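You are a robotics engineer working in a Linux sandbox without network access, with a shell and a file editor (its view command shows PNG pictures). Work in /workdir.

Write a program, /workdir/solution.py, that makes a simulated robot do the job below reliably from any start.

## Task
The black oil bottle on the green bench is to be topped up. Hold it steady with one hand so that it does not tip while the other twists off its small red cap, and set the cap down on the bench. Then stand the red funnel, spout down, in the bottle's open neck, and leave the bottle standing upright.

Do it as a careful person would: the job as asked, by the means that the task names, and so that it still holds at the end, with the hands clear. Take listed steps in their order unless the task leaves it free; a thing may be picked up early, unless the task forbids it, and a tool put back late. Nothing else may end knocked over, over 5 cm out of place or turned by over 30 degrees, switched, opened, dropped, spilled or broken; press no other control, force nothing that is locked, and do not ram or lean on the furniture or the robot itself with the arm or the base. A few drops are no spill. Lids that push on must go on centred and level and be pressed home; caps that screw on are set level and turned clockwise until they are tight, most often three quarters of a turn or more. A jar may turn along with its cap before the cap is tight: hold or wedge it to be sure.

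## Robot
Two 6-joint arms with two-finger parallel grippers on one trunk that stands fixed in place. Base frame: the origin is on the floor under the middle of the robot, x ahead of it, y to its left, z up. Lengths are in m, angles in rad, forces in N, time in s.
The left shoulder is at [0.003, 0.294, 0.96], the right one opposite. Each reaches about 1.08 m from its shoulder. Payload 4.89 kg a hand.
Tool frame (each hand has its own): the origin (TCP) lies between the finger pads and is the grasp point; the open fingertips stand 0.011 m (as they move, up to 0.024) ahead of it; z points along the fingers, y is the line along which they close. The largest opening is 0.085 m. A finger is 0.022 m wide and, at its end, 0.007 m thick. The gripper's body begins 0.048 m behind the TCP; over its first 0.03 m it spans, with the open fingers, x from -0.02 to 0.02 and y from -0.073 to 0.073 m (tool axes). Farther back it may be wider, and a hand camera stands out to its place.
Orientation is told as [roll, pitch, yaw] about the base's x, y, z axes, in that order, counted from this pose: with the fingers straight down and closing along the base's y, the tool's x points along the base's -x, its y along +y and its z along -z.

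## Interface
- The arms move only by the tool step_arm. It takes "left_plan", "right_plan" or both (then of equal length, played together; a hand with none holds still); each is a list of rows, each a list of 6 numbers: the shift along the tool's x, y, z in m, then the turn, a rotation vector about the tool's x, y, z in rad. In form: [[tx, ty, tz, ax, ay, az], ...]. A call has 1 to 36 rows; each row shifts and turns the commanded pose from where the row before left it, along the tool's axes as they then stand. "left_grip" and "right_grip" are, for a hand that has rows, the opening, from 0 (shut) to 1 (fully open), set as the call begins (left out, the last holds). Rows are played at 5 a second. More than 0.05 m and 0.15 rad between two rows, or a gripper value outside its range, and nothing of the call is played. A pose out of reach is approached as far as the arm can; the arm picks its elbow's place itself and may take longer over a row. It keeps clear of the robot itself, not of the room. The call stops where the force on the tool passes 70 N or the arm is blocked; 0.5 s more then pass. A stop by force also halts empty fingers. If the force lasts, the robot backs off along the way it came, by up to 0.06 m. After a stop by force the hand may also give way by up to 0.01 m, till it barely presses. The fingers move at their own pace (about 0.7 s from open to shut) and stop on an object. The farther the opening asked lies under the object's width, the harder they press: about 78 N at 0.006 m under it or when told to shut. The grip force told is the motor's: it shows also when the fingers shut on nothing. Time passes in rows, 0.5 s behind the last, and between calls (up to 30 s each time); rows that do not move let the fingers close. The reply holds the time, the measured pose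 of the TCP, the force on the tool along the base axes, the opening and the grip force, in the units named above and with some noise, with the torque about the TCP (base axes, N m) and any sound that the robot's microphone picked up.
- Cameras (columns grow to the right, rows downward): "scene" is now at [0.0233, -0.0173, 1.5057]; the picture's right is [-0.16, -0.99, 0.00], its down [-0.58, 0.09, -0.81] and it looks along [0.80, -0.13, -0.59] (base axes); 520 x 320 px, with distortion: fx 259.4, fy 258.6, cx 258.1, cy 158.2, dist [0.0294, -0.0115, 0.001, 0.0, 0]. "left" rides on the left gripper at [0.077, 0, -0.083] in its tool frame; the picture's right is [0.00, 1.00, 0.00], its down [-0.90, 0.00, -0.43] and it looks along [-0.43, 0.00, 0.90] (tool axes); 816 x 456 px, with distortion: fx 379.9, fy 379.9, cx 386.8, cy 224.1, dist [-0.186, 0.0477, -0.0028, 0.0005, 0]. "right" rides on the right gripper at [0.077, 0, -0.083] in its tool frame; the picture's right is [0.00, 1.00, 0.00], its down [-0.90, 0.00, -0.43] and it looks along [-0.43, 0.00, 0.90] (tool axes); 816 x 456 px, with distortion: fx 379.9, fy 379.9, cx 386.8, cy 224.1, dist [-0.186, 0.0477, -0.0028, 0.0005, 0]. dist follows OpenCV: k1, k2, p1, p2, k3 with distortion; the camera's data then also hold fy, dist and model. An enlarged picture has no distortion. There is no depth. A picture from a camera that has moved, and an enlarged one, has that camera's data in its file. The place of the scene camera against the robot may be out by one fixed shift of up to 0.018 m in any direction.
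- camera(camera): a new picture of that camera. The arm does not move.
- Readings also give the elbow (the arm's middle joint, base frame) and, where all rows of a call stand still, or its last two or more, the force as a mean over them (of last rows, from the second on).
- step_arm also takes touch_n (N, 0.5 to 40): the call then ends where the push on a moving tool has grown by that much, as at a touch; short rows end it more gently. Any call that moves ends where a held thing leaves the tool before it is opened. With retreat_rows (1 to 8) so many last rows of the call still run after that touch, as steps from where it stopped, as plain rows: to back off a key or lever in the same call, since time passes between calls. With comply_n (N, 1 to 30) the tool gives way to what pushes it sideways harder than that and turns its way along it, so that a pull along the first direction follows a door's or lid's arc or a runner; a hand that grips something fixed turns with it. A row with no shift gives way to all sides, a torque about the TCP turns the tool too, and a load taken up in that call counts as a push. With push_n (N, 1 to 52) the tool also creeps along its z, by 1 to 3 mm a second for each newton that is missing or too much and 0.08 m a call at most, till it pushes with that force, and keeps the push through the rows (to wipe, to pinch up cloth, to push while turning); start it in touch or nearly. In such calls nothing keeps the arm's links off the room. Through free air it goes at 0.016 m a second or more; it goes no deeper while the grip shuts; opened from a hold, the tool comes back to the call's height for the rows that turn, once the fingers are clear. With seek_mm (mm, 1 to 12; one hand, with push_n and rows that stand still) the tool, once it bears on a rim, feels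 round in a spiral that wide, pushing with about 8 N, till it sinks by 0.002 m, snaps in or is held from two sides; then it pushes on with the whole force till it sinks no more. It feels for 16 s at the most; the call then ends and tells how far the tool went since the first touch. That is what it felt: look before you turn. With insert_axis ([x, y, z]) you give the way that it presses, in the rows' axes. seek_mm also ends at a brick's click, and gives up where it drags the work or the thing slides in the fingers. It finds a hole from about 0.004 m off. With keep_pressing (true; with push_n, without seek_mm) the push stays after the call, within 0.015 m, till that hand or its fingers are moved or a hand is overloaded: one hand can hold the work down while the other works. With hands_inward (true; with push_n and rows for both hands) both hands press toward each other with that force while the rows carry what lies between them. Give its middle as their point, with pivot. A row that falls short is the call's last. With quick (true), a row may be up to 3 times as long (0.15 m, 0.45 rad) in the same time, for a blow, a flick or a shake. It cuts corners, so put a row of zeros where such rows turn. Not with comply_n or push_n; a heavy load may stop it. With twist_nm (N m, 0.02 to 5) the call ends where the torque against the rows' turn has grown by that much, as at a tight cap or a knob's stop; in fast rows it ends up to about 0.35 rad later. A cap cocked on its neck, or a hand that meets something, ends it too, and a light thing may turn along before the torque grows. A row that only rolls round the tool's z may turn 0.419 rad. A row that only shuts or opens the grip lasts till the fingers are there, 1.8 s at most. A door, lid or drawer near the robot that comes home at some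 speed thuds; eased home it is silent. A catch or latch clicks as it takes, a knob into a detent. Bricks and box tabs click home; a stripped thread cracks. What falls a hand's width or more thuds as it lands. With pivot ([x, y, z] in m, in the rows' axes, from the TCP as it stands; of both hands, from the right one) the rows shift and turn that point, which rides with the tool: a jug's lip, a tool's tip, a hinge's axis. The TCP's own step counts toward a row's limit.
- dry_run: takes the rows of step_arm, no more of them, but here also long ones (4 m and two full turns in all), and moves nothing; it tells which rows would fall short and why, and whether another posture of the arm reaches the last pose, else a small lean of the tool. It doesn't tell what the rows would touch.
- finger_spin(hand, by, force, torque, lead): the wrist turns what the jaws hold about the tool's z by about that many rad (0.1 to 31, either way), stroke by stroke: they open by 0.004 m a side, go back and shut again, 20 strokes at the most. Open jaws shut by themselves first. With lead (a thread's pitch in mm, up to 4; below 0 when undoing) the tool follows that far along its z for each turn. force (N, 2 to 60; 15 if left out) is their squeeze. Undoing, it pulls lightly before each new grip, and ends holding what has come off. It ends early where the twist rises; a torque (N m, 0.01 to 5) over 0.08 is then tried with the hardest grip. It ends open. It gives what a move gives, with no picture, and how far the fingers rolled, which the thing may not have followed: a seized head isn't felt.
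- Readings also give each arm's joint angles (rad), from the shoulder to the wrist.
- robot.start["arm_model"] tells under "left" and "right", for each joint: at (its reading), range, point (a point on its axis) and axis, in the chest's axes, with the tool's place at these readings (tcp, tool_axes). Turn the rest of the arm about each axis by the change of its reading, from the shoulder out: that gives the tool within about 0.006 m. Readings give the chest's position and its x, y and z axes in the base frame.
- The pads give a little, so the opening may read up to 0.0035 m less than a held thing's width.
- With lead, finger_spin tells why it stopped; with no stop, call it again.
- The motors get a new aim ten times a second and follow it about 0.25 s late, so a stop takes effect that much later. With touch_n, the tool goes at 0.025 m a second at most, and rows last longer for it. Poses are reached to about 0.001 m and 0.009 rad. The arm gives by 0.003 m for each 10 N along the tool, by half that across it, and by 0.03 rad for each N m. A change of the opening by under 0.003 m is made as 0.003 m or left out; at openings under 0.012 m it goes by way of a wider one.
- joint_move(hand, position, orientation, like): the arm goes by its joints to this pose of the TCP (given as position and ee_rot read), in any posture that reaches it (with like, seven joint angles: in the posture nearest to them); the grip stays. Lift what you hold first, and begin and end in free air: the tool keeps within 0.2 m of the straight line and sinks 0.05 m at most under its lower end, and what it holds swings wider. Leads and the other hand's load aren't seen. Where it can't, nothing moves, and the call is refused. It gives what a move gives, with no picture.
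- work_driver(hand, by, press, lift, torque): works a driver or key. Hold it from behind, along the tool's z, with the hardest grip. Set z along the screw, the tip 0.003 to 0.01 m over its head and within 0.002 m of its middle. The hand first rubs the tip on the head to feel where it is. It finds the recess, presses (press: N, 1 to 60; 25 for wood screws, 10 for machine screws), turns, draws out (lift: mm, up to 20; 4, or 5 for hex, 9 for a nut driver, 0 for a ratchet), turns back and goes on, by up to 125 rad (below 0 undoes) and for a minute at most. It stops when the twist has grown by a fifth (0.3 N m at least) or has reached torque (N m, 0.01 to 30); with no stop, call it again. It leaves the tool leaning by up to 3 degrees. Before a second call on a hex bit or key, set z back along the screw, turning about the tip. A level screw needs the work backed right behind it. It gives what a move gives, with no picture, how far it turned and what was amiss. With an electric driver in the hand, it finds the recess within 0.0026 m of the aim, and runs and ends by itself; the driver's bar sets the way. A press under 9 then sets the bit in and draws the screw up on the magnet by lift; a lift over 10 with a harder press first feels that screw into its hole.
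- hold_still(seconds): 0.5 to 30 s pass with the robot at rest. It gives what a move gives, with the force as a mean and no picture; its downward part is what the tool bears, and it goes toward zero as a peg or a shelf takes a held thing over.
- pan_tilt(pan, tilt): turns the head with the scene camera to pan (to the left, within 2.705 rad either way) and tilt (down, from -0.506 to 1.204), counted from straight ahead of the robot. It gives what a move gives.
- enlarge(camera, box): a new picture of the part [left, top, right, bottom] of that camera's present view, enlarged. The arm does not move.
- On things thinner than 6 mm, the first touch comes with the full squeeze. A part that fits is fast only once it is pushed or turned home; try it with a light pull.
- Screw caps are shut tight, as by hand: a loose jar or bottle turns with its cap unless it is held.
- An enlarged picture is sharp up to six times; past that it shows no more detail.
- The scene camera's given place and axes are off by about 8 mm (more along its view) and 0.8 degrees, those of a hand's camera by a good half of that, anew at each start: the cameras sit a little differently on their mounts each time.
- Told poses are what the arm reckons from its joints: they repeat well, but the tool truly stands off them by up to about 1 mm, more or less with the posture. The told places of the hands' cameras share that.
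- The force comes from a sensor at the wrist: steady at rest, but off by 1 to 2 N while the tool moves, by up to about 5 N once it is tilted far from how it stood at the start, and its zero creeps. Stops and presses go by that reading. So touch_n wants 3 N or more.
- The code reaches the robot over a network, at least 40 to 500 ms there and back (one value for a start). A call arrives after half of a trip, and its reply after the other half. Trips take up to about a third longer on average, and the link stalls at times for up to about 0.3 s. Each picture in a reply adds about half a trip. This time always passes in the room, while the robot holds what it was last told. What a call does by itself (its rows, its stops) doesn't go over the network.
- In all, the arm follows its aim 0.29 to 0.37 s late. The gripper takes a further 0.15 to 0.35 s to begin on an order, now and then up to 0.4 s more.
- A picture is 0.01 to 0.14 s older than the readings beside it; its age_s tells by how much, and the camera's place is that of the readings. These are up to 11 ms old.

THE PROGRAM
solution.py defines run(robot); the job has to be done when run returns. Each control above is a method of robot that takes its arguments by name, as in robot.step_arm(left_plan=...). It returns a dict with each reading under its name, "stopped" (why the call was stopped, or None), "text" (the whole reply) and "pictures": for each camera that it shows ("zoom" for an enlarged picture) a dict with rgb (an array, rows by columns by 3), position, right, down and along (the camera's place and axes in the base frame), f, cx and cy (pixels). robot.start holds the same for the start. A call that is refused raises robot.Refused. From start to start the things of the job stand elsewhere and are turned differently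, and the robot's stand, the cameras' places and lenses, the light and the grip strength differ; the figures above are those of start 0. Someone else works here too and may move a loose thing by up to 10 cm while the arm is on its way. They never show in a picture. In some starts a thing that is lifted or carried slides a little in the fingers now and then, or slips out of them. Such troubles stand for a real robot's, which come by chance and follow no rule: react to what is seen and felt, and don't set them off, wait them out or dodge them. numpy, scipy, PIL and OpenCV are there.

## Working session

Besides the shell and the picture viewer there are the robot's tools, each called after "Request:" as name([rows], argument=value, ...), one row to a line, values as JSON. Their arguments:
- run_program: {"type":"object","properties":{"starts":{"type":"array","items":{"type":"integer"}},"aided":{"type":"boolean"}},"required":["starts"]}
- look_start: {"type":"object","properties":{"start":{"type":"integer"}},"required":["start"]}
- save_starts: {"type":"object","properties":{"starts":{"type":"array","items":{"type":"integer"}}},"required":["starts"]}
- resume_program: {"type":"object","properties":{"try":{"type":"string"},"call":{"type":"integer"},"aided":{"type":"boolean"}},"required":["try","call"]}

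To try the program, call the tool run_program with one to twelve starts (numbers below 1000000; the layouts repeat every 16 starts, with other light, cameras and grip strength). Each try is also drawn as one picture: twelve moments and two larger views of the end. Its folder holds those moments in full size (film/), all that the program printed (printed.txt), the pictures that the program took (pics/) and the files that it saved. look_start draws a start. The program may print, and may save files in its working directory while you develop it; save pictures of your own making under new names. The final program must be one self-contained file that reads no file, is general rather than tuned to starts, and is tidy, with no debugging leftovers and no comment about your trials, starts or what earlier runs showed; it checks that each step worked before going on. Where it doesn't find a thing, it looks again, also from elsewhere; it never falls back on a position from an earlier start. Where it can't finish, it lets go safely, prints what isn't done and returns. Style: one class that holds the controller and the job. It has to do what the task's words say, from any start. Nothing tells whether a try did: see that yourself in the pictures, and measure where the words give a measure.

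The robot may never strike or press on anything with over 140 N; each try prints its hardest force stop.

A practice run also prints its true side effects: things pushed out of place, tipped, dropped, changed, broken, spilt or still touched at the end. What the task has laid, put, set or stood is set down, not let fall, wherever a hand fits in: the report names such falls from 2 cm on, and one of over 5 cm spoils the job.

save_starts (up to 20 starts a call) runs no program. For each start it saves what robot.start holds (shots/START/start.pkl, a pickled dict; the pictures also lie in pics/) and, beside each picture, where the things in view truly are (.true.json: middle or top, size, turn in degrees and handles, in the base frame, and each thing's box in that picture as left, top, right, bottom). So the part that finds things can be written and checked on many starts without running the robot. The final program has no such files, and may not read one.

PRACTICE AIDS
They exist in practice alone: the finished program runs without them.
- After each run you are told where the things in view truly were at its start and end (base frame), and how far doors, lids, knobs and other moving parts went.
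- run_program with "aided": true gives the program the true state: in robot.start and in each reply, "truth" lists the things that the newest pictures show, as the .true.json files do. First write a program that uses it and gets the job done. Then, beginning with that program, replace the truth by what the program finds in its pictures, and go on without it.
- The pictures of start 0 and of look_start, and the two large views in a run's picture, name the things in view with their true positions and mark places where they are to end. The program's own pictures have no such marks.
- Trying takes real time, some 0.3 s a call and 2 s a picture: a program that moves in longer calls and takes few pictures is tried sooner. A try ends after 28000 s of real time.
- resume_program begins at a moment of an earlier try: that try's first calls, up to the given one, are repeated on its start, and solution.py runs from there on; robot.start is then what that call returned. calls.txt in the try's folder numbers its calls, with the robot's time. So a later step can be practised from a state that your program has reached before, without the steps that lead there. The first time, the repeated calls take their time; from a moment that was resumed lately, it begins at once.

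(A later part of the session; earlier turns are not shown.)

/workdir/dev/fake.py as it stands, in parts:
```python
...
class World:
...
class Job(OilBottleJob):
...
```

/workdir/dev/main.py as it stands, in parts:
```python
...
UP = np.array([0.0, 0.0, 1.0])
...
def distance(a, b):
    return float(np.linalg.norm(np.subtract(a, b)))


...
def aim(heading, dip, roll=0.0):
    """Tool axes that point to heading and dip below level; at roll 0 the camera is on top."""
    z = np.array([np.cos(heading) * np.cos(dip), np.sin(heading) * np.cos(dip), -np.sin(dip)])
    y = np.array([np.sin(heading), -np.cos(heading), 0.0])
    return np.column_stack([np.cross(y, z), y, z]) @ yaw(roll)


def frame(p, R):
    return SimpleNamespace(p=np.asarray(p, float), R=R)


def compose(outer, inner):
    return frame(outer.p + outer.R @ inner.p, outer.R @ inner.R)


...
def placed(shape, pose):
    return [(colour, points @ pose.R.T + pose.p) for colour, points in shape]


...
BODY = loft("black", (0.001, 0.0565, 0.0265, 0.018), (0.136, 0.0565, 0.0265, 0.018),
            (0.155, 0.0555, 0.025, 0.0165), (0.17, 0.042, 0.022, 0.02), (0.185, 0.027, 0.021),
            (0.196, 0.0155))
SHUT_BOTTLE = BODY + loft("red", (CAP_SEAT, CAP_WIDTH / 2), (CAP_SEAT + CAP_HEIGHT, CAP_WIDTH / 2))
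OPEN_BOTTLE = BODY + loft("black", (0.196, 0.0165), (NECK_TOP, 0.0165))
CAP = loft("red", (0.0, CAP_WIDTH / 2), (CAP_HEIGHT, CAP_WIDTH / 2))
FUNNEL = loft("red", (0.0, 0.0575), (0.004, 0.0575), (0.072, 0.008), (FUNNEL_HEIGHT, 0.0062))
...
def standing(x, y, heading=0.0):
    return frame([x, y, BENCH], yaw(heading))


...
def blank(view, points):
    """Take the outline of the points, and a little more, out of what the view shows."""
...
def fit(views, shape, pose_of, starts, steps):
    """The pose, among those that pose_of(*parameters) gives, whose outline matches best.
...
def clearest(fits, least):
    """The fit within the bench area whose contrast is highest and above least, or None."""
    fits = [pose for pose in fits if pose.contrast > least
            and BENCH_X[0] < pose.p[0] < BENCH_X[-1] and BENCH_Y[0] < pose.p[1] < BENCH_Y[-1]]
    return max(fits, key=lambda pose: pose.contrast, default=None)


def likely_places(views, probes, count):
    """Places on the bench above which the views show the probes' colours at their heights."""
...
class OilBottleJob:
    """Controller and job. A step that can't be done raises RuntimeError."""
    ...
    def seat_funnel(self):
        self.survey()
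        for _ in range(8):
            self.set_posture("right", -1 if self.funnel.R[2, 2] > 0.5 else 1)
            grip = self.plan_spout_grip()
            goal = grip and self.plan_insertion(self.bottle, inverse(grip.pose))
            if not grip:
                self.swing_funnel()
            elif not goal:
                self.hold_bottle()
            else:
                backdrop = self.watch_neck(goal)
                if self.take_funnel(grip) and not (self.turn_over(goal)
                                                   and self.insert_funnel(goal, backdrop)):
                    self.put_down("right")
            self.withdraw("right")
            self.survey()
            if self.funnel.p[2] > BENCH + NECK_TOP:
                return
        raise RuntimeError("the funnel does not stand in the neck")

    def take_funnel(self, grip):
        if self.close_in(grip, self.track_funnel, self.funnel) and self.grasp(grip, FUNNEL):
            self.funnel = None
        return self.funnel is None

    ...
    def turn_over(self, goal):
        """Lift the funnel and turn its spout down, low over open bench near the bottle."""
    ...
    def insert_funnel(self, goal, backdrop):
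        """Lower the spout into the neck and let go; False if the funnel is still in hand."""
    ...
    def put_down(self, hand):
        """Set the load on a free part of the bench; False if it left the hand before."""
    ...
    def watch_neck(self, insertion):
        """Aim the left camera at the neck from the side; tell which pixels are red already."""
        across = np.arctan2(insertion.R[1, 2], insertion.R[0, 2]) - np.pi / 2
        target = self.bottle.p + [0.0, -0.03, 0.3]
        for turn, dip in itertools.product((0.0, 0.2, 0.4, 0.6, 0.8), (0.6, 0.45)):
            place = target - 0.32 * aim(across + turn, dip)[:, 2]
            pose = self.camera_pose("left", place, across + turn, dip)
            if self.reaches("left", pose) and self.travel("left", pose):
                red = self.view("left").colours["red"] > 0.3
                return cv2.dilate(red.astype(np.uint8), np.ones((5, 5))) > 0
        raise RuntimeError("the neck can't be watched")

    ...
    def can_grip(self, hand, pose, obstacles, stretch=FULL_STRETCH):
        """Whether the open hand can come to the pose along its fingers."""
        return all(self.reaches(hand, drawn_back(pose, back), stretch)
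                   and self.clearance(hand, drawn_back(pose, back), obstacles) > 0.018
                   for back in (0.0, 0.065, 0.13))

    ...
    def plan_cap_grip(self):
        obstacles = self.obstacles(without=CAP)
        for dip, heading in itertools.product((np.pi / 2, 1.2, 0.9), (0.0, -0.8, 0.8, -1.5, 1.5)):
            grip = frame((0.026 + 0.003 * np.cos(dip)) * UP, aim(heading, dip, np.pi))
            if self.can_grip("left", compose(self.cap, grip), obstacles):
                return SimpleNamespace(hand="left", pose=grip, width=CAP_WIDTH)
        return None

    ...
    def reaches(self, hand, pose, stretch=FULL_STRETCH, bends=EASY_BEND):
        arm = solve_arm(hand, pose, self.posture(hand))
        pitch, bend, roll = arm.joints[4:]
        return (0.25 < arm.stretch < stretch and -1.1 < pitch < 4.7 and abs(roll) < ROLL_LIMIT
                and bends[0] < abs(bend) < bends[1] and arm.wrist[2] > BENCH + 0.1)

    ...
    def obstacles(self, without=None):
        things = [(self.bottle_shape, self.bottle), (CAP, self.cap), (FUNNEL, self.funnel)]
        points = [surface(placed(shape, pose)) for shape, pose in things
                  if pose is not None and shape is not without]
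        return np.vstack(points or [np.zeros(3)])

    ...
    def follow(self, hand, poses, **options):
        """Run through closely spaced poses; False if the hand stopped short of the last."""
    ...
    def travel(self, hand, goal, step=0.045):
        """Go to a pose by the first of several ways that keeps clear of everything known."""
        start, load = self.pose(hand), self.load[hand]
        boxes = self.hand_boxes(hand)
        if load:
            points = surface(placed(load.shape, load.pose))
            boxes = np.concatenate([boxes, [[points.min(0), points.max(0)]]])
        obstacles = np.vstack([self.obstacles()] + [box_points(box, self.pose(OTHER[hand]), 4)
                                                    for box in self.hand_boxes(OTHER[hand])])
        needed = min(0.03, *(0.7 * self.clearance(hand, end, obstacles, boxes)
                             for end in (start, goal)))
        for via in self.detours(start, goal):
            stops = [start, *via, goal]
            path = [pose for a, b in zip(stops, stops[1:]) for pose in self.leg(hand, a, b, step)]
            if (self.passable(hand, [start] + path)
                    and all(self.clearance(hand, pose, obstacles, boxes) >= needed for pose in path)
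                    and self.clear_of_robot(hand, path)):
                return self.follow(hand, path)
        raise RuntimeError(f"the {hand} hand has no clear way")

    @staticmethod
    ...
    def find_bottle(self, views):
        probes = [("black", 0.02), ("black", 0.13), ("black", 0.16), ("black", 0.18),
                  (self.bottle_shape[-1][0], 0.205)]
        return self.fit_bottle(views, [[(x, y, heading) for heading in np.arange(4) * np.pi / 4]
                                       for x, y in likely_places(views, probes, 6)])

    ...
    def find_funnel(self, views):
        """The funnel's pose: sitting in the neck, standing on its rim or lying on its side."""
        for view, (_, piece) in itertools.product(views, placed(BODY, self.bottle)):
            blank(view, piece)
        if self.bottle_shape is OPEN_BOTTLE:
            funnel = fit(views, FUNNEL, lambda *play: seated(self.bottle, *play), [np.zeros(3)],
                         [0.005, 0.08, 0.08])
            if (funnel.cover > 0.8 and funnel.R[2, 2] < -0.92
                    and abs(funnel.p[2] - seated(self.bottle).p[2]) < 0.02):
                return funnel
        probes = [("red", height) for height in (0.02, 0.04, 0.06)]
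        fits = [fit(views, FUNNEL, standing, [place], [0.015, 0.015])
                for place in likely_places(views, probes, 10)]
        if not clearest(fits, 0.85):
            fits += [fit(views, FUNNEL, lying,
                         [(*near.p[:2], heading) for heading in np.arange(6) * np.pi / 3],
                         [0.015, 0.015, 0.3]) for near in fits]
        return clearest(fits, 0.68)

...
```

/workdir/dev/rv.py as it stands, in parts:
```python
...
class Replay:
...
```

```bash
cd /workdir && python3 - <<'EOF'
s=open('dev/main.py').read()
def rep(a,b):
    global s
    assert s.count(a)==1,(s.count(a),a)
    s=s.replace(a,b)
rep('''            else:
                backdrop = self.watch_neck(goal)
                if self.take_funnel(grip) and not (self.turn_over(goal)
                                                   and self.insert_funnel(goal, backdrop)):
                    self.put_down("right")
''','''            elif self.take_funnel(grip):
                backdrop = self.watch_neck(goal)
                if not (self.turn_over(goal) and self.insert_funnel(goal, backdrop)):
                    self.put_down("right")
''')
rep('''            if self.reaches("left", pose) and self.travel("left", pose):
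''','''            path = self.reaches("left", pose) and self.find_way("left", pose)
            if path and self.follow("left", path):
''')
rep('''        """Go to a pose by the first of several ways that keeps clear of everything known."""
''','''        path = self.find_way(hand, goal, step)
        if not path:
            raise RuntimeError(f"the {hand} hand has no clear way")
        return self.follow(hand, path)

    def find_way(self, hand, goal, step=0.045):
        """The first of several ways to a pose that keeps clear of everything known, or None."""
''')
rep('''                return self.follow(hand, path)
        raise RuntimeError(f"the {hand} hand has no clear way")
''','''                return path
        return None
''')
open('dev/main.py','w').write(s)
EOF
(python3 dev/fake.py 0 100 drop > /tmp/fz1.txt 2>&1 &) ; python3 dev/fake.py 100 190 drop move cap > /tmp/fz2.txt 2>&1; sleep 20; cat /tmp/fz1.txt /tmp/fz2.txt
```

```text
2 E 0.75 b [0.852 0.301] -147 f [ 0.911 -0.111] | Not done: stand the funnel in the neck (the funnel is out of reach). | ['funnel dropped at [0.931 0.102] [ 0.339  0.861 -0.38 ]'] b [0.832 0.241]
3 E 0.75 b [0.843 0.296] 30 f [ 0.843 -0.187] | Not done: stand the funnel in the neck (the funnel is out of reach). | ['funnel dropped at [ 0.952 -0.116] [-0.361  0.852 -0.38 ]'] b [0.823 0.236]
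42 E 0.65 b [0.771 0.318] 71 f [ 0.743 -0.046] | Not done: stand the funnel in the neck (the funnel is out of reach). | ['funnel dropped at [0.853 0.13 ] [-0.693  0.612 -0.38 ]'] b [0.751 0.318]
55 E 0.75 b [0.932 0.081] -97 f [ 0.839 -0.172] | Not done: stand the funnel in the neck (the funnel is out of reach). | ['skew 0.33', 'funnel dropped at [ 0.93  -0.118] [-0.343  0.859 -0.38 ]'] b [0.826 0.249]
99 E 0.75 b [0.889 0.189] 170 f [ 0.913 -0.152] | Not done: stand the funnel in the neck (the funnel is out of reach). | ['funnel dropped at [0.857 0.064] [-0.523  0.763 -0.38 ]'] b [0.829 0.229]
Counter({'Done: the cap is on the bench and the funnel stands in the upright bottle.': 95, 'skewed': 9, 'Not done: stand the funnel in the neck (the funnel is out of reach).': 5}) [191.2  224.34 234.6 ]
103 E 0.7 b [0.791 0.067] 130 f [ 0.896 -0.273] | Done: the cap is on the bench and the funnel stands in the upright bottle. | ['bottle moved to [0.772 0.145]', 'cap dropped at [0.826 0.238] [0. 0. 1.]', 'short left [0.789 0.222 1.228] [0.087 0.9   0.    0.    0.9   1.571 0.934] 0.821'] b [0.772 0.145]
104 E 0.75 b [0.907 0.08 ] -135 f [ 0.929 -0.193] | Not done: set the cap down (it slipped out and could not be taken again). | ['cap dropped at [0.889 0.273] [0. 0. 1.]', 'bottle moved to [0.857 0.185]'] b [0.857 0.185]
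106 E 0.7 b [0.766 0.045] -13 f [ 0.91  -0.264] | Not done: set the cap down (it slipped out and could not be taken again). | ['cap dropped at [0.783 0.051] [0. 0. 1.]', 'bottle moved to [0.844 0.118]'] b [0.844 0.118]
107 E 0.65 b [0.777 0.186] 84 f [ 0.796 -0.28 ] | Done: the cap is on the bench and the funnel stands in the upright bottle. | ['cap dropped at [0.733 0.264] [0. 0. 1.]', 'short left [0.777 0.186 1.228] [ 0.137  0.899  0.     0.     0.899  1.571 -0.49 ] 0.820', 'funnel moved to [ 0.867 -0.341]'] b [0.777 0.186]
111 E 0.7 b [0.784 0.187] 57 f [ 0.884 -0.272] | Not done: set the cap down (it slipped out and could not be taken again). | ['bottle moved to [0.812 0.093]', 'cap dropped at [0.836 0.05 ] [0. 0. 1.]'] b [0.792 0.113]
112 E 0.65 b [0.828 0.296] -174 f [ 0.74  -0.171] | Not done: set the cap down (it slipped out and could not be taken again). | ['bottle moved to [0.854 0.246]', 'cap dropped at [0.733 0.218] [0. 0. 1.]'] b [0.804 0.246]
114 E 0.65 b [0.73 0.16] 73 f [ 0.812 -0.132] | Not done: set the cap down (it slipped out and could not be taken again). | ['cap dropped at [0.807 0.169] [0. 0. 1.]', 'bottle moved to [0.713 0.211]'] b [0.713 0.211]
118 E 0.7 b [0.891 0.103] -102 f [ 0.852 -0.29 ] | Not done: set the cap down (it slipped out and could not be taken again). | ['skew -0.33', 'cap dropped at [0.851 0.075] [0. 0. 1.]', 'bottle moved to [0.86  0.196]'] b [0.86  0.196]
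119 E 0.7 b [0.862 0.303] -128 f [ 0.882 -0.294] | Not done: set the cap down (it slipped out and could not be taken again). | ['cap dropped at [0.863 0.165] [0. 0. 1.]', 'bottle moved to [0.874 0.333]'] b [0.804 0.273]
120 E 0.65 b [0.718 0.093] 55 f [ 0.808 -0.154] | Not done: set the cap down (it slipped out and could not be taken again). | ['cap dropped at [0.801 0.118] [0. 0. 1.]', 'bottle moved to [0.737 0.185]'] b [0.737 0.185]
121 E 0.65 b [0.752 0.305] 29 f [ 0.81  -0.094] | Not done: set the cap down (it slipped out and could not be taken again). | ['cap dropped at [0.8   0.239] [0. 0. 1.]', 'funnel moved to [ 0.799 -0.148]'] b [0.752 0.305]
129 E 0.7 b [0.793 0.332] 141 f [ 0.885 -0.094] | Not done: set the cap down (it slipped out and could not be taken again). | ['cap dropped at [0.786 0.349] [0. 0. 1.]', 'funnel moved to [ 0.884 -0.181]'] b [0.773 0.272]
130 E 0.75 b [0.821 0.113] -33 f [ 0.932 -0.181] | Not done: set the cap down (it slipped out and could not be taken again). | ['cap dropped at [0.923 0.196] [0. 0. 1.]', 'funnel moved to [ 0.95  -0.267]'] b [0.831 0.233]
131 E 0.7 b [0.844 0.197] -126 f [ 0.791 -0.044] | Done: the cap is on the bench and the funnel stands in the upright bottle. | ['funnel moved to [ 0.849 -0.091]', 'cap dropped at [0.789 0.093] [0. 0. 1.]', 'short left [0.824 0.243 1.192] [0.056 0.958 0.    0.    0.958 1.571 0.748] 0.823'] b [0.824 0.217]
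134 E 0.75 b [0.881 0.201] 101 f [ 0.871 -0.093] | Done: the cap is on the bench and the funnel stands in the upright bottle. | ['cap dropped at [0.897 0.328] [0. 0. 1.]', 'short left [0.821 0.201 1.175] [0.11  0.98  0.    0.    0.98  1.571 1.454] 0.819', 'bottle moved to [0.843 0.257]'] b [0.843 0.257]
135 E 0.7 b [0.799 0.333] 175 f [ 0.81  -0.252] | Not done: set the cap down (it slipped out and could not be taken again). | ['cap dropped at [0.918 0.31 ] [0. 0. 1.]', 'funnel moved to [ 0.775 -0.281]'] b [0.789 0.273]
136 E 0.75 b [0.82  0.043] -46 f [ 0.943 -0.168] | Not done: stand the funnel in the neck (the funnel is out of reach). | ['bottle moved to [0.87  0.025]', 'funnel dropped at [0.841 0.045] [ 0.809 -0.448 -0.38 ]'] b [0.83  0.225]
139 E 0.7 b [0.841 0.052] -153 f [ 0.908 -0.277] | Not done: set the cap down (it slipped out and could not be taken again). | ['cap dropped at [0.889 0.145] [0. 0. 1.]', 'funnel moved to [ 0.895 -0.199]'] b [0.791 0.112]
145 E 0.7 b [0.798 0.322] -105 f [ 0.899 -0.123] | Not done: set the cap down (it slipped out and could not be taken again). | ['cap dropped at [0.79  0.385] [0. 0. 1.]', 'funnel moved to [ 0.88  -0.166]'] b [0.768 0.302]
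146 E 0.75 b [0.863 0.157] -58 f [ 0.952 -0.259] | Not done: set the cap down (it slipped out and could not be taken again). | ['cap dropped at [0.867 0.139] [0. 0. 1.]', 'bottle moved to [0.845 0.273]'] b [0.825 0.253]
149 E 0.65 b [0.747 0.082] 86 f [ 0.792 -0.248] | Not done: set the cap down (it slipped out and could not be taken again). | ['bottle moved to [0.723 0.019]', 'cap dropped at [0.805 0.018] [0. 0. 1.]', 'short left [0.759 0.096 1.211] [0.26  0.928 0.    0.    0.928 1.571 2.065] 0.823'] b [0.733 0.019]
151 E 0.75 b [0.86  0.262] 68 f [ 0.894 -0.175] | Not done: set the cap down (it slipped out and could not be taken again). | ['skew -0.33', 'cap dropped at [0.911 0.321] [0. 0. 1.]', 'funnel moved to [ 0.848 -0.152]'] b [0.836 0.239]
153 E 0.75 b [0.886 0.041] 128 f [ 0.882 -0.149] | Not done: set the cap down (it slipped out and could not be taken again). | ['cap dropped at [0.888 0.17 ] [0. 0. 1.]', 'bottle moved to [0.895 0.279]'] b [0.825 0.239]
154 E 0.65 b [0.802 0.076] -108 f [ 0.852 -0.279] | Done: the cap is on the bench and the funnel stands in the upright bottle. | ['cap dropped at [0.78  0.181] [0. 0. 1.]', 'short left [0.777 0.147 1.209] [ 0.188  0.927  0.     0.     0.927  1.571 -0.003] 0.819', 'funnel moved to [ 0.809 -0.274]'] b [0.782 0.096]
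156 E 0.75 b [0.811 0.036] -154 f [ 0.956 -0.109] | Done: the cap is on the bench and the funnel stands in the upright bottle. | ['bottle moved to [0.82 0.08]', 'cap dropped at [0.812 0.386] [0. 0. 1.]', 'short left [0.842 0.303 1.172] [-0.022  0.981  0.     0.     0.981  1.571  2.336] 0.818'] b [0.82 0.2 ]
157 E 0.65 b [0.831 0.146] -109 f [ 0.775 -0.065] | Done: the cap is on the bench and the funnel stands in the upright bottle. | ['bottle moved to [0.843 0.188]', 'cap dropped at [0.737 0.163] [0. 0. 1.]', 'short left [0.823 0.208 1.173] [ 0.101  0.981  0.     0.     0.981  1.571 -0.531] 0.818'] b [0.823 0.208]
158 E 0.7 b [0.869 0.22 ] 34 f [ 0.88  -0.044] | Done: the cap is on the bench and the funnel stands in the upright bottle. | ['cap dropped at [0.825 0.389] [0. 0. 1.]', 'short left [0.829 0.268 1.191] [ 0.023  0.958  0.     0.     0.958  1.571 -0.984] 0.822', 'bottle moved to [0.868 0.266]'] b [0.828 0.246]
160 E 0.65 b [0.793 0.132] 51 f [ 0.815 -0.206] | Not done: set the cap down (it slipped out and could not be taken again). | ['cap dropped at [0.833 0.205] [0. 0. 1.]', 'funnel moved to [ 0.862 -0.21 ]'] b [0.793 0.132]
164 E 0.7 b [0.81  0.136] -122 f [ 0.852 -0.292] | Not done: set the cap down (it slipped out and could not be taken again). | ['bottle moved to [0.845 0.162]', 'cap dropped at [0.882 0.141] [0. 0. 1.]'] b [0.815 0.182]
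166 E 0.75 b [0.834 0.261] -97 f [ 0.957 -0.125] | Done: the cap is on the bench and the funnel stands in the upright bottle. | ['cap dropped at [0.847 0.44 ] [0. 0. 1.]', 'short left [0.839 0.296 1.192] [-0.013  0.96   0.     0.     0.96   1.571 -0.604] 0.826', 'bottle moved to [0.884 0.252]'] b [0.824 0.232]
168 E 0.7 b [0.765 0.302] 110 f [ 0.861 -0.21 ] | Not done: set the cap down (it slipped out and could not be taken again). | ['bottle moved to [0.823 0.341]', 'cap dropped at [0.764 0.371] [0. 0. 1.]'] b [0.773 0.301]
170 E 0.75 b [0.944 0.318] 167 f [ 0.855 -0.047] | Not done: set the cap down (it slipped out and could not be taken again). | ['cap dropped at [0.898 0.112] [0. 0. 1.]', 'bottle moved to [0.882 0.286]', 'skew -0.33'] b [0.84 0.24]
173 E 0.75 b [0.881 0.104] -3 f [ 0.876 -0.135] | Done: the cap is on the bench and the funnel stands in the upright bottle. | ['bottle moved to [0.895 0.052]', 'cap dropped at [0.851 0.38 ] [0. 0. 1.]', 'short left [0.843 0.289 1.172] [-0.004  0.983  0.     0.     0.983  1.571  2.16 ] 0.820'] b [0.825 0.212]
177 E 0.75 b [0.854 0.219] 14 f [ 0.941 -0.256] | Not done: set the cap down (it slipped out and could not be taken again). | ['cap dropped at [0.883 0.275] [0. 0. 1.]', 'funnel moved to [ 0.892 -0.17 ]'] b [0.824 0.219]
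179 E 0.75 b [0.942 0.356] -134 f [ 0.929 -0.263] | Not done: set the cap down (it slipped out and could not be taken again). | ['cap dropped at [0.929 0.275] [0. 0. 1.]', 'bottle moved to [0.858 0.2  ]'] b [0.858 0.2  ]
182 E 0.75 b [0.855 0.176] -73 f [ 0.936 -0.224] | Not done: set the cap down (it slipped out and could not be taken again). | ['bottle moved to [0.903 0.203]', 'cap dropped at [0.949 0.334] [0. 0. 1.]'] b [0.833 0.243]
183 E 0.75 b [0.936 0.255] -151 f [ 0.934 -0.106] | Done: the cap is on the bench and the funnel stands in the upright bottle. | ['cap dropped at [0.846 0.42 ] [0. 0. 1.]', 'short left [0.844 0.312 1.175] [-0.033  0.979  0.     0.     0.979  1.571  2.113] 0.819', 'bottle moved to [0.892 0.202]'] b [0.892 0.202]
184 E 0.7 b [0.842 0.326] 78 f [ 0.888 -0.238] | Not done: set the cap down (it slipped out and could not be taken again). | ['bottle moved to [0.792 0.366]', 'cap dropped at [0.837 0.219] [0. 0. 1.]'] b [0.782 0.266]
186 E 0.65 b [0.799 0.323] 80 f [ 0.812 -0.052] | Not done: stand the funnel in the neck (the funnel is out of reach). | ['funnel moved to [0.809 0.019]', 'funnel dropped at [0.832 0.153] [ 0.923 -0.054 -0.38 ]'] b [0.749 0.303]
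187 E 0.7 b [0.809 0.187] -71 f [ 0.895 -0.15 ] | Not done: set the cap down (it slipped out and could not be taken again). | ['bottle moved to [0.789 0.142]', 'cap dropped at [0.876 0.089] [0. 0. 1.]'] b [0.789 0.142]
188 E 0.7 b [0.861 0.31 ] 40 f [ 0.878 -0.187] | Done: the cap is on the bench and the funnel stands in the upright bottle. | ['bottle moved to [0.837 0.257]', 'cap dropped at [0.814 0.473] [0. 0. 1.]', 'short left [0.827 0.337 1.209] [-0.067  0.931  0.     0.     0.931  1.571  0.903] 0.822'] b [0.837 0.257]
189 E 0.7 b [0.78 0.17] 118 f [ 0.799 -0.293] | Not done: set the cap down (it slipped out and could not be taken again). | ['cap dropped at [0.825 0.111] [0. 0. 1.]', 'funnel moved to [ 0.784 -0.352]'] b [0.78 0.17]
Counter({'Done: the cap is on the bench and the funnel stands in the upright bottle.': 60, 'Not done: set the cap down (it slipped out and could not be taken again).': 28, 'skewed': 10, 'Not done: stand the funnel in the neck (the funnel is out of reach).': 2}) [175.2  239.54 268.8 ]
```

```bash
cd /workdir && grep -l "left the tool" runs/*/log.txt | while read f; do echo "$f $(grep 'left the tool' $f | awk '{print $5}' | sort | uniq -c | tr '\n' ' ')"; done; ls runs | sed 's/_start.*//' | uniq -c | tr '\n' ' '
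cat > dev/t12.py <<'EOF'
# offline: funnel search over all stored surveys; best standing/lying contrast at the true place and elsewhere
import sys,glob,re,time; sys.path.insert(0,'dev')
from rv import *
rows=[]
for d in sorted(glob.glob('runs/03[1234589]_*'))[int(sys.argv[1])::2]:
    try: R=Replay(d[5:]); L=open(d+'/log.txt').read().splitlines()
    except Exception: continue
    opened=False
    for i,l in enumerate(L):
        if 'set_cap_down' in l: opened=True
        m=re.match(r' *(\d+) .* find_funnel -> \[ *(\S+) +(\S+) +(\S+?) *\]',l)
        if not m or int(m[1])-1 not in R.kept or int(m[1]) not in R.kept: continue
        p=np.array([m[2],m[3],m[4]],float)
        if p[2]>1: continue
        c=int(m[1]); vs=[R.view(c-1),R.view(c)]; J=R.J; J.bottle_shape=OPEN_BOTTLE if opened else SHUT_BOTTLE
        if not J.find_bottle(vs): continue
        for view,(_,piece) in itertools.product(vs,placed(BODY,J.bottle)): blank(view,piece)
        t=time.process_time()
        st=[fit(vs,FUNNEL,standing,[pl],[.015,.015]) for pl in likely_places(vs,[("red",h) for h in (.02,.04,.06)],10)]
        ly=[fit(vs,FUNNEL,lying,[(*n.p[:2],h) for h in np.arange(6)*np.pi/3],[.015,.015,.3]) for n in st]
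        t=time.process_time()-t
        best=lambda fs,near:max([f.contrast for f in fs if (distance(f.p[:2],p[:2])<.1)==near and clearest([f],0)] or [0])
        print(d[5:],c,'lying' if p[2]>.87 else 'stand',*(f'{best(fs,n):.2f}' for n in (True,False) for fs in (st,ly)),f'{t:.1f}',flush=True)
EOF
(python3 dev/t12.py 0 > /tmp/a0.txt 2>&1 &); timeout 560 python3 dev/t12.py 1 > /tmp/a1.txt 2>&1; wc -l /tmp/a0.txt /tmp/a1.txt
```

```text
runs/020_start7/log.txt       1 right 
runs/023_start11/log.txt       3 right 
runs/031_start4/log.txt       1 left 
runs/033_start105/log.txt       1 left       1 right 
runs/033_start109/log.txt       1 left       1 right 
runs/034_start113/log.txt       1 right 
runs/034_start118/log.txt       2 right 
runs/038_start136/log.txt       1 right 
runs/038_start143/log.txt       1 left 
runs/038_start179/log.txt       1 right 
      1 002       1 003       1 004       1 005       1 006       1 007       3 008      12 009       8 010       5 011       5 012      12 013      12 014       1 015       1 016       1 017       1 018       1 019       8 020       1 021       6 022       6 023       1 024       1 025       1 026       1 027       8 028       6 029       6 030       6 031       6 032      12 033      12 034      12 035       2 036       2 037      12 038       1 039       1 040       1 041   89 /tmp/a0.txt
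  88 /tmp/a1.txt
 177 total
```

```bash
cd /workdir && for r in 033_start105 033_start109 038_start143; do echo "== $r"; grep -n -B6 -A14 'step_arm left.*left the tool' runs/$r/log.txt | cut -c1-210; done; cat /tmp/a0.txt /tmp/a1.txt > /tmp/a.txt; echo; echo lying:; grep lying /tmp/a.txt; python3 - <<'EOF'
import numpy as np
L=[l.split() for l in open('/tmp/a.txt') if ' stand ' in l]; A=np.array([l[3:] for l in L],float)
print(len(A)); print('true standing lowest',np.sort(A[:,0])[:12]); print('lying at the true standing place highest',np.sort(A[:,1])[-8:], 'min margin',np.sort(A[:,0]-A[:,1])[:6])
print('false standing',np.sort(A[:,2])[-8:]); print('false lying',np.sort(A[:,3])[-8:]); print('time',A[:,4].mean(),A[:,4].max())
EOF
```

```text
== 033_start105
35- 36   46.8    . step_arm left  [0.821 0.201 1.075] gap 0.0852 0.0 F [0.0, -0.5, -0.4]  
36- 37   71.9   . finger_spin left  [0.823 0.202 1.084] gap 0.0392 65.6 F [-0.2, 0.3, -0.4] it has come off its thread and is still held 
37- 38   74.0    . step_arm left  [0.824 0.202 1.118] gap 0.0392 66.1 F [-0.6, 0.0, -0.2]  
38- 38   74.0  set_cap_down
39- 38   74.0   put_down left
40- 38   74.0    plan_put_down -> [0.883 0.382 0.872] hd -99 dip 90
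41: 40   77.8      . step_arm left  [0.867 0.382 0.947] gap 0.0 50.5 F [-0.3, -0.2, -0.2] stopped in row 14 (left hand): the held thing left the tool 
42- 40   77.8     follow -> SHORT left by [-15.9   0.5  29.8] rot 0.00
43- 40   77.8    travel -> False left [0.883 0.382 0.917] hd -99 dip 90 q [-0.12  0.82  0.    0.91  1.72  1.57  2.4 ]
44- 41   79.2    . step_arm left grip 8 [0.867 0.382 0.947] gap 0.008 0.0 F [-1.0, -0.4, 0.0]  
45- 42   81.1    . step_arm left grip 85 [0.867 0.382 0.947] gap 0.0852 0.1 F [-0.6, -0.5, -0.1]  
46- 43   83.1   put_down -> False
47- 44   84.7   . step_arm right grip 85 [0.812 0.18  0.951] gap 0.0852 0.1 F [0.9, 1.8, -3.3]  
48- 47   90.2   travel -> True right [ 0.488 -0.246  1.294] hd 6 dip 27 q [ 0.08 -0.24  0.    1.5  -0.78 -1.55 -0.01]
49- 49   95.5   travel -> True left [0.552 0.24  1.351] hd -6 dip 68 q [ 0.09 -0.08  0.    1.24  1.53  1.57 -0.01]
50- 51   95.5   find_cap -> [0.791 0.427 0.85 ] 0.82 
51- 51   95.5   plan_cap_grip -> left [0.    0.    0.026] hd 0 dip 90
52- 51   95.5   close_in left [0.    0.    0.026] hd 0 dip 90 .. [0.791 0.427 0.85 ] hd 0 dip -90
53- 53  100.2    travel -> True left [0.791 0.427 1.006] hd 0 dip 90 q [-0.2   0.58  0.    1.17  1.74  1.57 -0.19]
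54- 54  100.2    track_cap -> [0.786 0.427 0.85 ] 0.94 
55- 56  101.9    track_cap -> [0.785 0.427 0.85 ] 0.94 
== 033_start109
35- 36   41.6    . step_arm left  [0.785 0.088 1.075] gap 0.085 0.0 F [0.3, 1.0, -0.5]  
36- 37   67.4   . finger_spin left  [0.784 0.089 1.083] gap 0.0386 63.1 F [0.2, 1.2, -1.0] it has come off its thread and is still held 
37- 38   69.5    . step_arm left  [0.784 0.088 1.118] gap 0.0386 62.4 F [0.3, 0.2, -1.6]  
38- 38   69.5  set_cap_down
39- 38   69.5   put_down left
40- 38   69.5    plan_put_down -> [0.804 0.269 0.872] hd 8 dip 90
41: 40   72.3      . step_arm left  [0.805 0.269 1.016] gap 0.0 51.1 F [0.1, 0.7, -0.3] stopped in row 11 (left hand): the held thing left the tool 
42- 40   72.3     follow -> SHORT left by [ 0.7  0.6 98.8] rot 0.00
43- 40   72.3    travel -> False left [0.804 0.269 0.917] hd 8 dip 90 q [0.02 0.65 0.   1.02 1.68 1.57 2.38]
44- 41   73.6    . step_arm left grip 8 [0.805 0.269 1.016] gap 0.0082 0.0 F [0.0, 0.9, -0.2]  
45- 42   75.3    . step_arm left grip 85 [0.805 0.269 1.016] gap 0.085 0.2 F [-0.2, 0.9, 0.0]  
46- 42   75.3   put_down -> False
47- 43   76.8   . step_arm right grip 85 [0.771 0.07  0.955] gap 0.085 0.0 F [0.1, 1.9, -1.5]  
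48- 46   81.6   travel -> True right [ 0.488 -0.246  1.294] hd 6 dip 27 q [ 0.08 -0.24  0.    1.5  -0.79 -1.55 -0.01]
49- 48   86.8   travel -> True left [0.552 0.24  1.351] hd -6 dip 68 q [ 0.09 -0.08  0.    1.24  1.54  1.57 -0.01]
50- 50   86.8   find_cap -> [0.804 0.269 0.85 ] 0.78 
51- 50   86.8   plan_cap_grip -> left [0.    0.    0.026] hd 0 dip 90
52- 50   86.8   close_in left [0.    0.    0.026] hd 0 dip 90 .. [0.804 0.269 0.85 ] hd 0 dip -90
53- 52   90.9    travel -> True left [0.804 0.269 1.006] hd 0 dip 90 q [0.02 0.65 0.   1.04 1.69 1.57 0.02]
54- 53   90.9    track_cap -> [0.806 0.269 0.85 ] 0.86 
55- 55   92.3    track_cap -> [0.806 0.269 0.85 ] 0.84 
== 038_start143
28- 30   41.2    . step_arm left  [0.767 0.307 1.075] gap 0.085 0.0 F [0.0, -0.8, 0.0]  
29- 31   67.6   . finger_spin left  [0.766 0.309 1.083] gap 0.0394 64.2 F [0.4, -0.3, -0.5] it has come off its thread and is still held 
30- 32   70.0    . step_arm left  [0.766 0.309 1.117] gap 0.0394 64.9 F [0.3, -0.4, -0.4]  
31- 32   70.0  set_cap_down
32- 32   70.0   put_down left
33- 32   70.0    plan_put_down -> [0.766 0.489 0.872] hd -75 dip 90
34: 34   74.1      . step_arm left  [0.767 0.489 0.919] gap 0.0 24.9 F [-0.1, -0.3, 0.2] stopped in row 14 (left hand): the held thing left the tool 
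35- 34   74.1     follow -> SHORT left by [0.4 0.5 1.4] rot 0.00
36- 34   74.1    travel -> False left [0.766 0.489 0.917] hd -75 dip 90 q [-0.29  0.59  0.    1.38  1.97  1.57  2.34]
37- 35   75.6    . step_arm left grip 8 [0.767 0.489 0.919] gap 0.0082 0.0 F [0.2, -0.4, 0.1]  
38- 36   77.8    . step_arm left grip 85 [0.767 0.489 0.919] gap 0.085 0.1 F [0.1, -0.3, 0.7]  
39- 37   79.9   put_down -> False
40- 38   81.5   . step_arm right grip 85 [0.755 0.286 0.95 ] gap 0.085 0.0 F [-2.3, -0.2, 1.2]  
41- 41   87.6   travel -> True right [ 0.488 -0.246  1.294] hd 6 dip 27 q [ 0.08 -0.24  0.    1.5  -0.78 -1.54 -0.01]
42- 43   93.3   travel -> True left [0.552 0.24  1.351] hd -6 dip 68 q [ 0.09 -0.08  0.    1.25  1.54  1.57 -0.  ]
43- 45   93.3   find_cap -> [0.845 0.475 0.85 ] 0.84 
44- 45   93.3   plan_cap_grip -> left [0.    0.    0.026] hd 0 dip 90
45- 45   93.3   close_in left [0.    0.    0.026] hd 0 dip 90 .. [0.845 0.475 0.85 ] hd 0 dip -90
46- 47   99.0    travel -> True left [0.845 0.475 1.006] hd 0 dip 90 q [-0.24  0.73  0.    0.9   1.64  1.57 -0.24]
47- 48   99.0    track_cap -> [0.85  0.471 0.85 ] 0.91 
48- 50  101.0    track_cap -> [0.851 0.47  0.85 ] 0.88 

lying:
031_start0 79 lying 0.51 0.87 0.44 0.56 1.7
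031_start9 79 lying 0.48 0.91 0.41 0.51 1.7
034_start113 73 lying 0.47 0.86 0.46 0.50 1.6
178
true standing lowest [0.75 0.76 0.8  0.8  0.8  0.8  0.81 0.81 0.82 0.82 0.83 0.83]
lying at the true standing place highest [0.64 0.66 0.67 0.68 0.68 0.69 0.7  0.7 ] min margin [0.12 0.14 0.2  0.2  0.2  0.2 ]
false standing [0.51 0.51 0.51 0.51 0.51 0.52 0.52 0.52]
false lying [0.57 0.57 0.57 0.57 0.57 0.57 0.57 0.57]
time 1.6432584269662922 1.8
```

```bash
cd /workdir && python3 - <<'EOF'
s=open('dev/main.py').read()
def rep(a,b):
    global s
    assert s.count(a)==1,(s.count(a),a)
    s=s.replace(a,b)
rep('''        if not clearest(fits, 0.85):
            fits += [fit(views, FUNNEL, lying,
                         [(*near.p[:2], heading) for heading in np.arange(6) * np.pi / 3],
                         [0.015, 0.015, 0.3]) for near in fits]
''','''        for near in list(fits):
            starts = [(*near.p[:2], heading) for heading in np.arange(6) * np.pi / 3]
            fits.append(fit(views, FUNNEL, lying, starts, [0.015, 0.015, 0.3]))
''')
open('dev/main.py','w').write(s)
EOF
cat > /tmp/f4.py <<'EOF'
import sys; sys.path.insert(0,'dev')
from fake import *
r=np.random.default_rng(0)
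w=World(0,[]); J=Job(w); J.bottle_shape=OPEN_BOTTLE; J.funnel=standing(.85,-.2)
def ok(hand,dips,heads,roll=np.pi):
    ob=J.obstacles(without=CAP)
    return any(J.can_grip(hand,compose(J.cap,frame((0.026+.003*np.cos(d))*UP,aim(h,d,roll))),ob) for d in dips for h in heads)
res=collections.defaultdict(list)
for i in range(400):
    J.bottle=standing(r.uniform(.75,.83),r.uniform(.1,.3),r.uniform(.5,1.1))
    a=r.uniform(0,6.28); d=r.uniform(.06,.16); J.cap=standing(*(J.bottle.p[:2]+d*np.array([np.cos(a),np.sin(a)])))
    loc=J.bottle.R.T@(J.cap.p-J.bottle.p)
    if abs(loc[0])<.078 and abs(loc[1])<.048: continue
    A=ok('left',(np.pi/2,1.2,.9),(0,-.8,.8,-1.5,1.5))
    B=A or ok('left',(np.pi/2,1.2,.9),np.arange(16)*np.pi/8)
    C=B or ok('left',(np.pi/2,1.2,.9),np.arange(16)*np.pi/8,np.pi/2) or ok('left',(np.pi/2,1.2,.9),np.arange(16)*np.pi/8,-np.pi/2)
    D=C or ok('right',(np.pi/2,1.2,.9),np.arange(16)*np.pi/8)
    res[int(d*50)*2].append([A,B,C,D])
for k in sorted(res): print(k,len(res[k]),np.mean(res[k],0).round(2))
EOF
python3 /tmp/f4.py
```

```text
6 34 [0.15 0.38 0.38 0.38]
8 79 [0.58 0.65 0.72 0.72]
10 78 [0.64 0.71 0.88 0.88]
12 86 [0.8  0.81 0.97 0.97]
14 87 [0.94 0.95 0.98 0.99]
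```

```bash
cd /workdir && python3 - <<'EOF'
s=open('dev/main.py').read()
a="itertools.product((np.pi / 2, 1.2, 0.9), (0.0, -0.8, 0.8, -1.5, 1.5)):"
assert s.count(a)==1
s=s.replace(a,"itertools.product((np.pi / 2, 1.2, 0.9), np.arange(16) * np.pi / 8):")
open('dev/main.py','w').write(s)
EOF
cat > dev/x7.py <<'EOF'


def _run(self):
    self.mount.update({k: np.array(v) for k, v in {'left': [-0.00039, 0.00094, 0.00239], 'right': [0.00174, 0.00396, -0.00335]}.items()})
    self.bottle_shape = OPEN_BOTTLE
    self.seat_funnel(); print('seated')
OilBottleJob.run = _run
EOF
cat dev/main.py dev/x7.py dev/wrap.py > solution.py; awk 'length>100' dev/main.py
```

```text
(no output)
```

Request:
resume_program(try="038_start179", call=139, aided=true)

```text
start 179: the program ran to its end; ended at 388 s after 92 calls; force stops 0; side effects: none; picture: runs/042_start179/film.png
truly, at the start (base frame, m): way oil bottle middle [0.95, 0.07, 0.961], turned -135.0 degrees; funnel middle [0.842, -0.092, 0.912], turned 171.0 degrees
truly, at the end (base frame, m): way oil bottle middle [0.817, 0.208, 0.961], turned -102.0 degrees; funnel middle [0.82, 0.198, 1.078], turned -73.0 degrees
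truly, parts that move: marker power switch turns from 0 (shut) to 90 (open) degrees: 0 at the start, 0 to 0 on the way, 0 at the end; marker head slides from 0 (shut) to 95 (open) mm: 0 at the start, 0 to 0 on the way, 0 at the end; tapping fixture toggle clamp turns from 0 (shut) to 85 (open) degrees: 85 at the start, 85 to 85 on the way, 85 at the end; tapping fixture clamp arm turns from 0 (shut) to 85 (open) degrees: 85 at the start, 85 to 85 on the way, 85 at the end
seated
```

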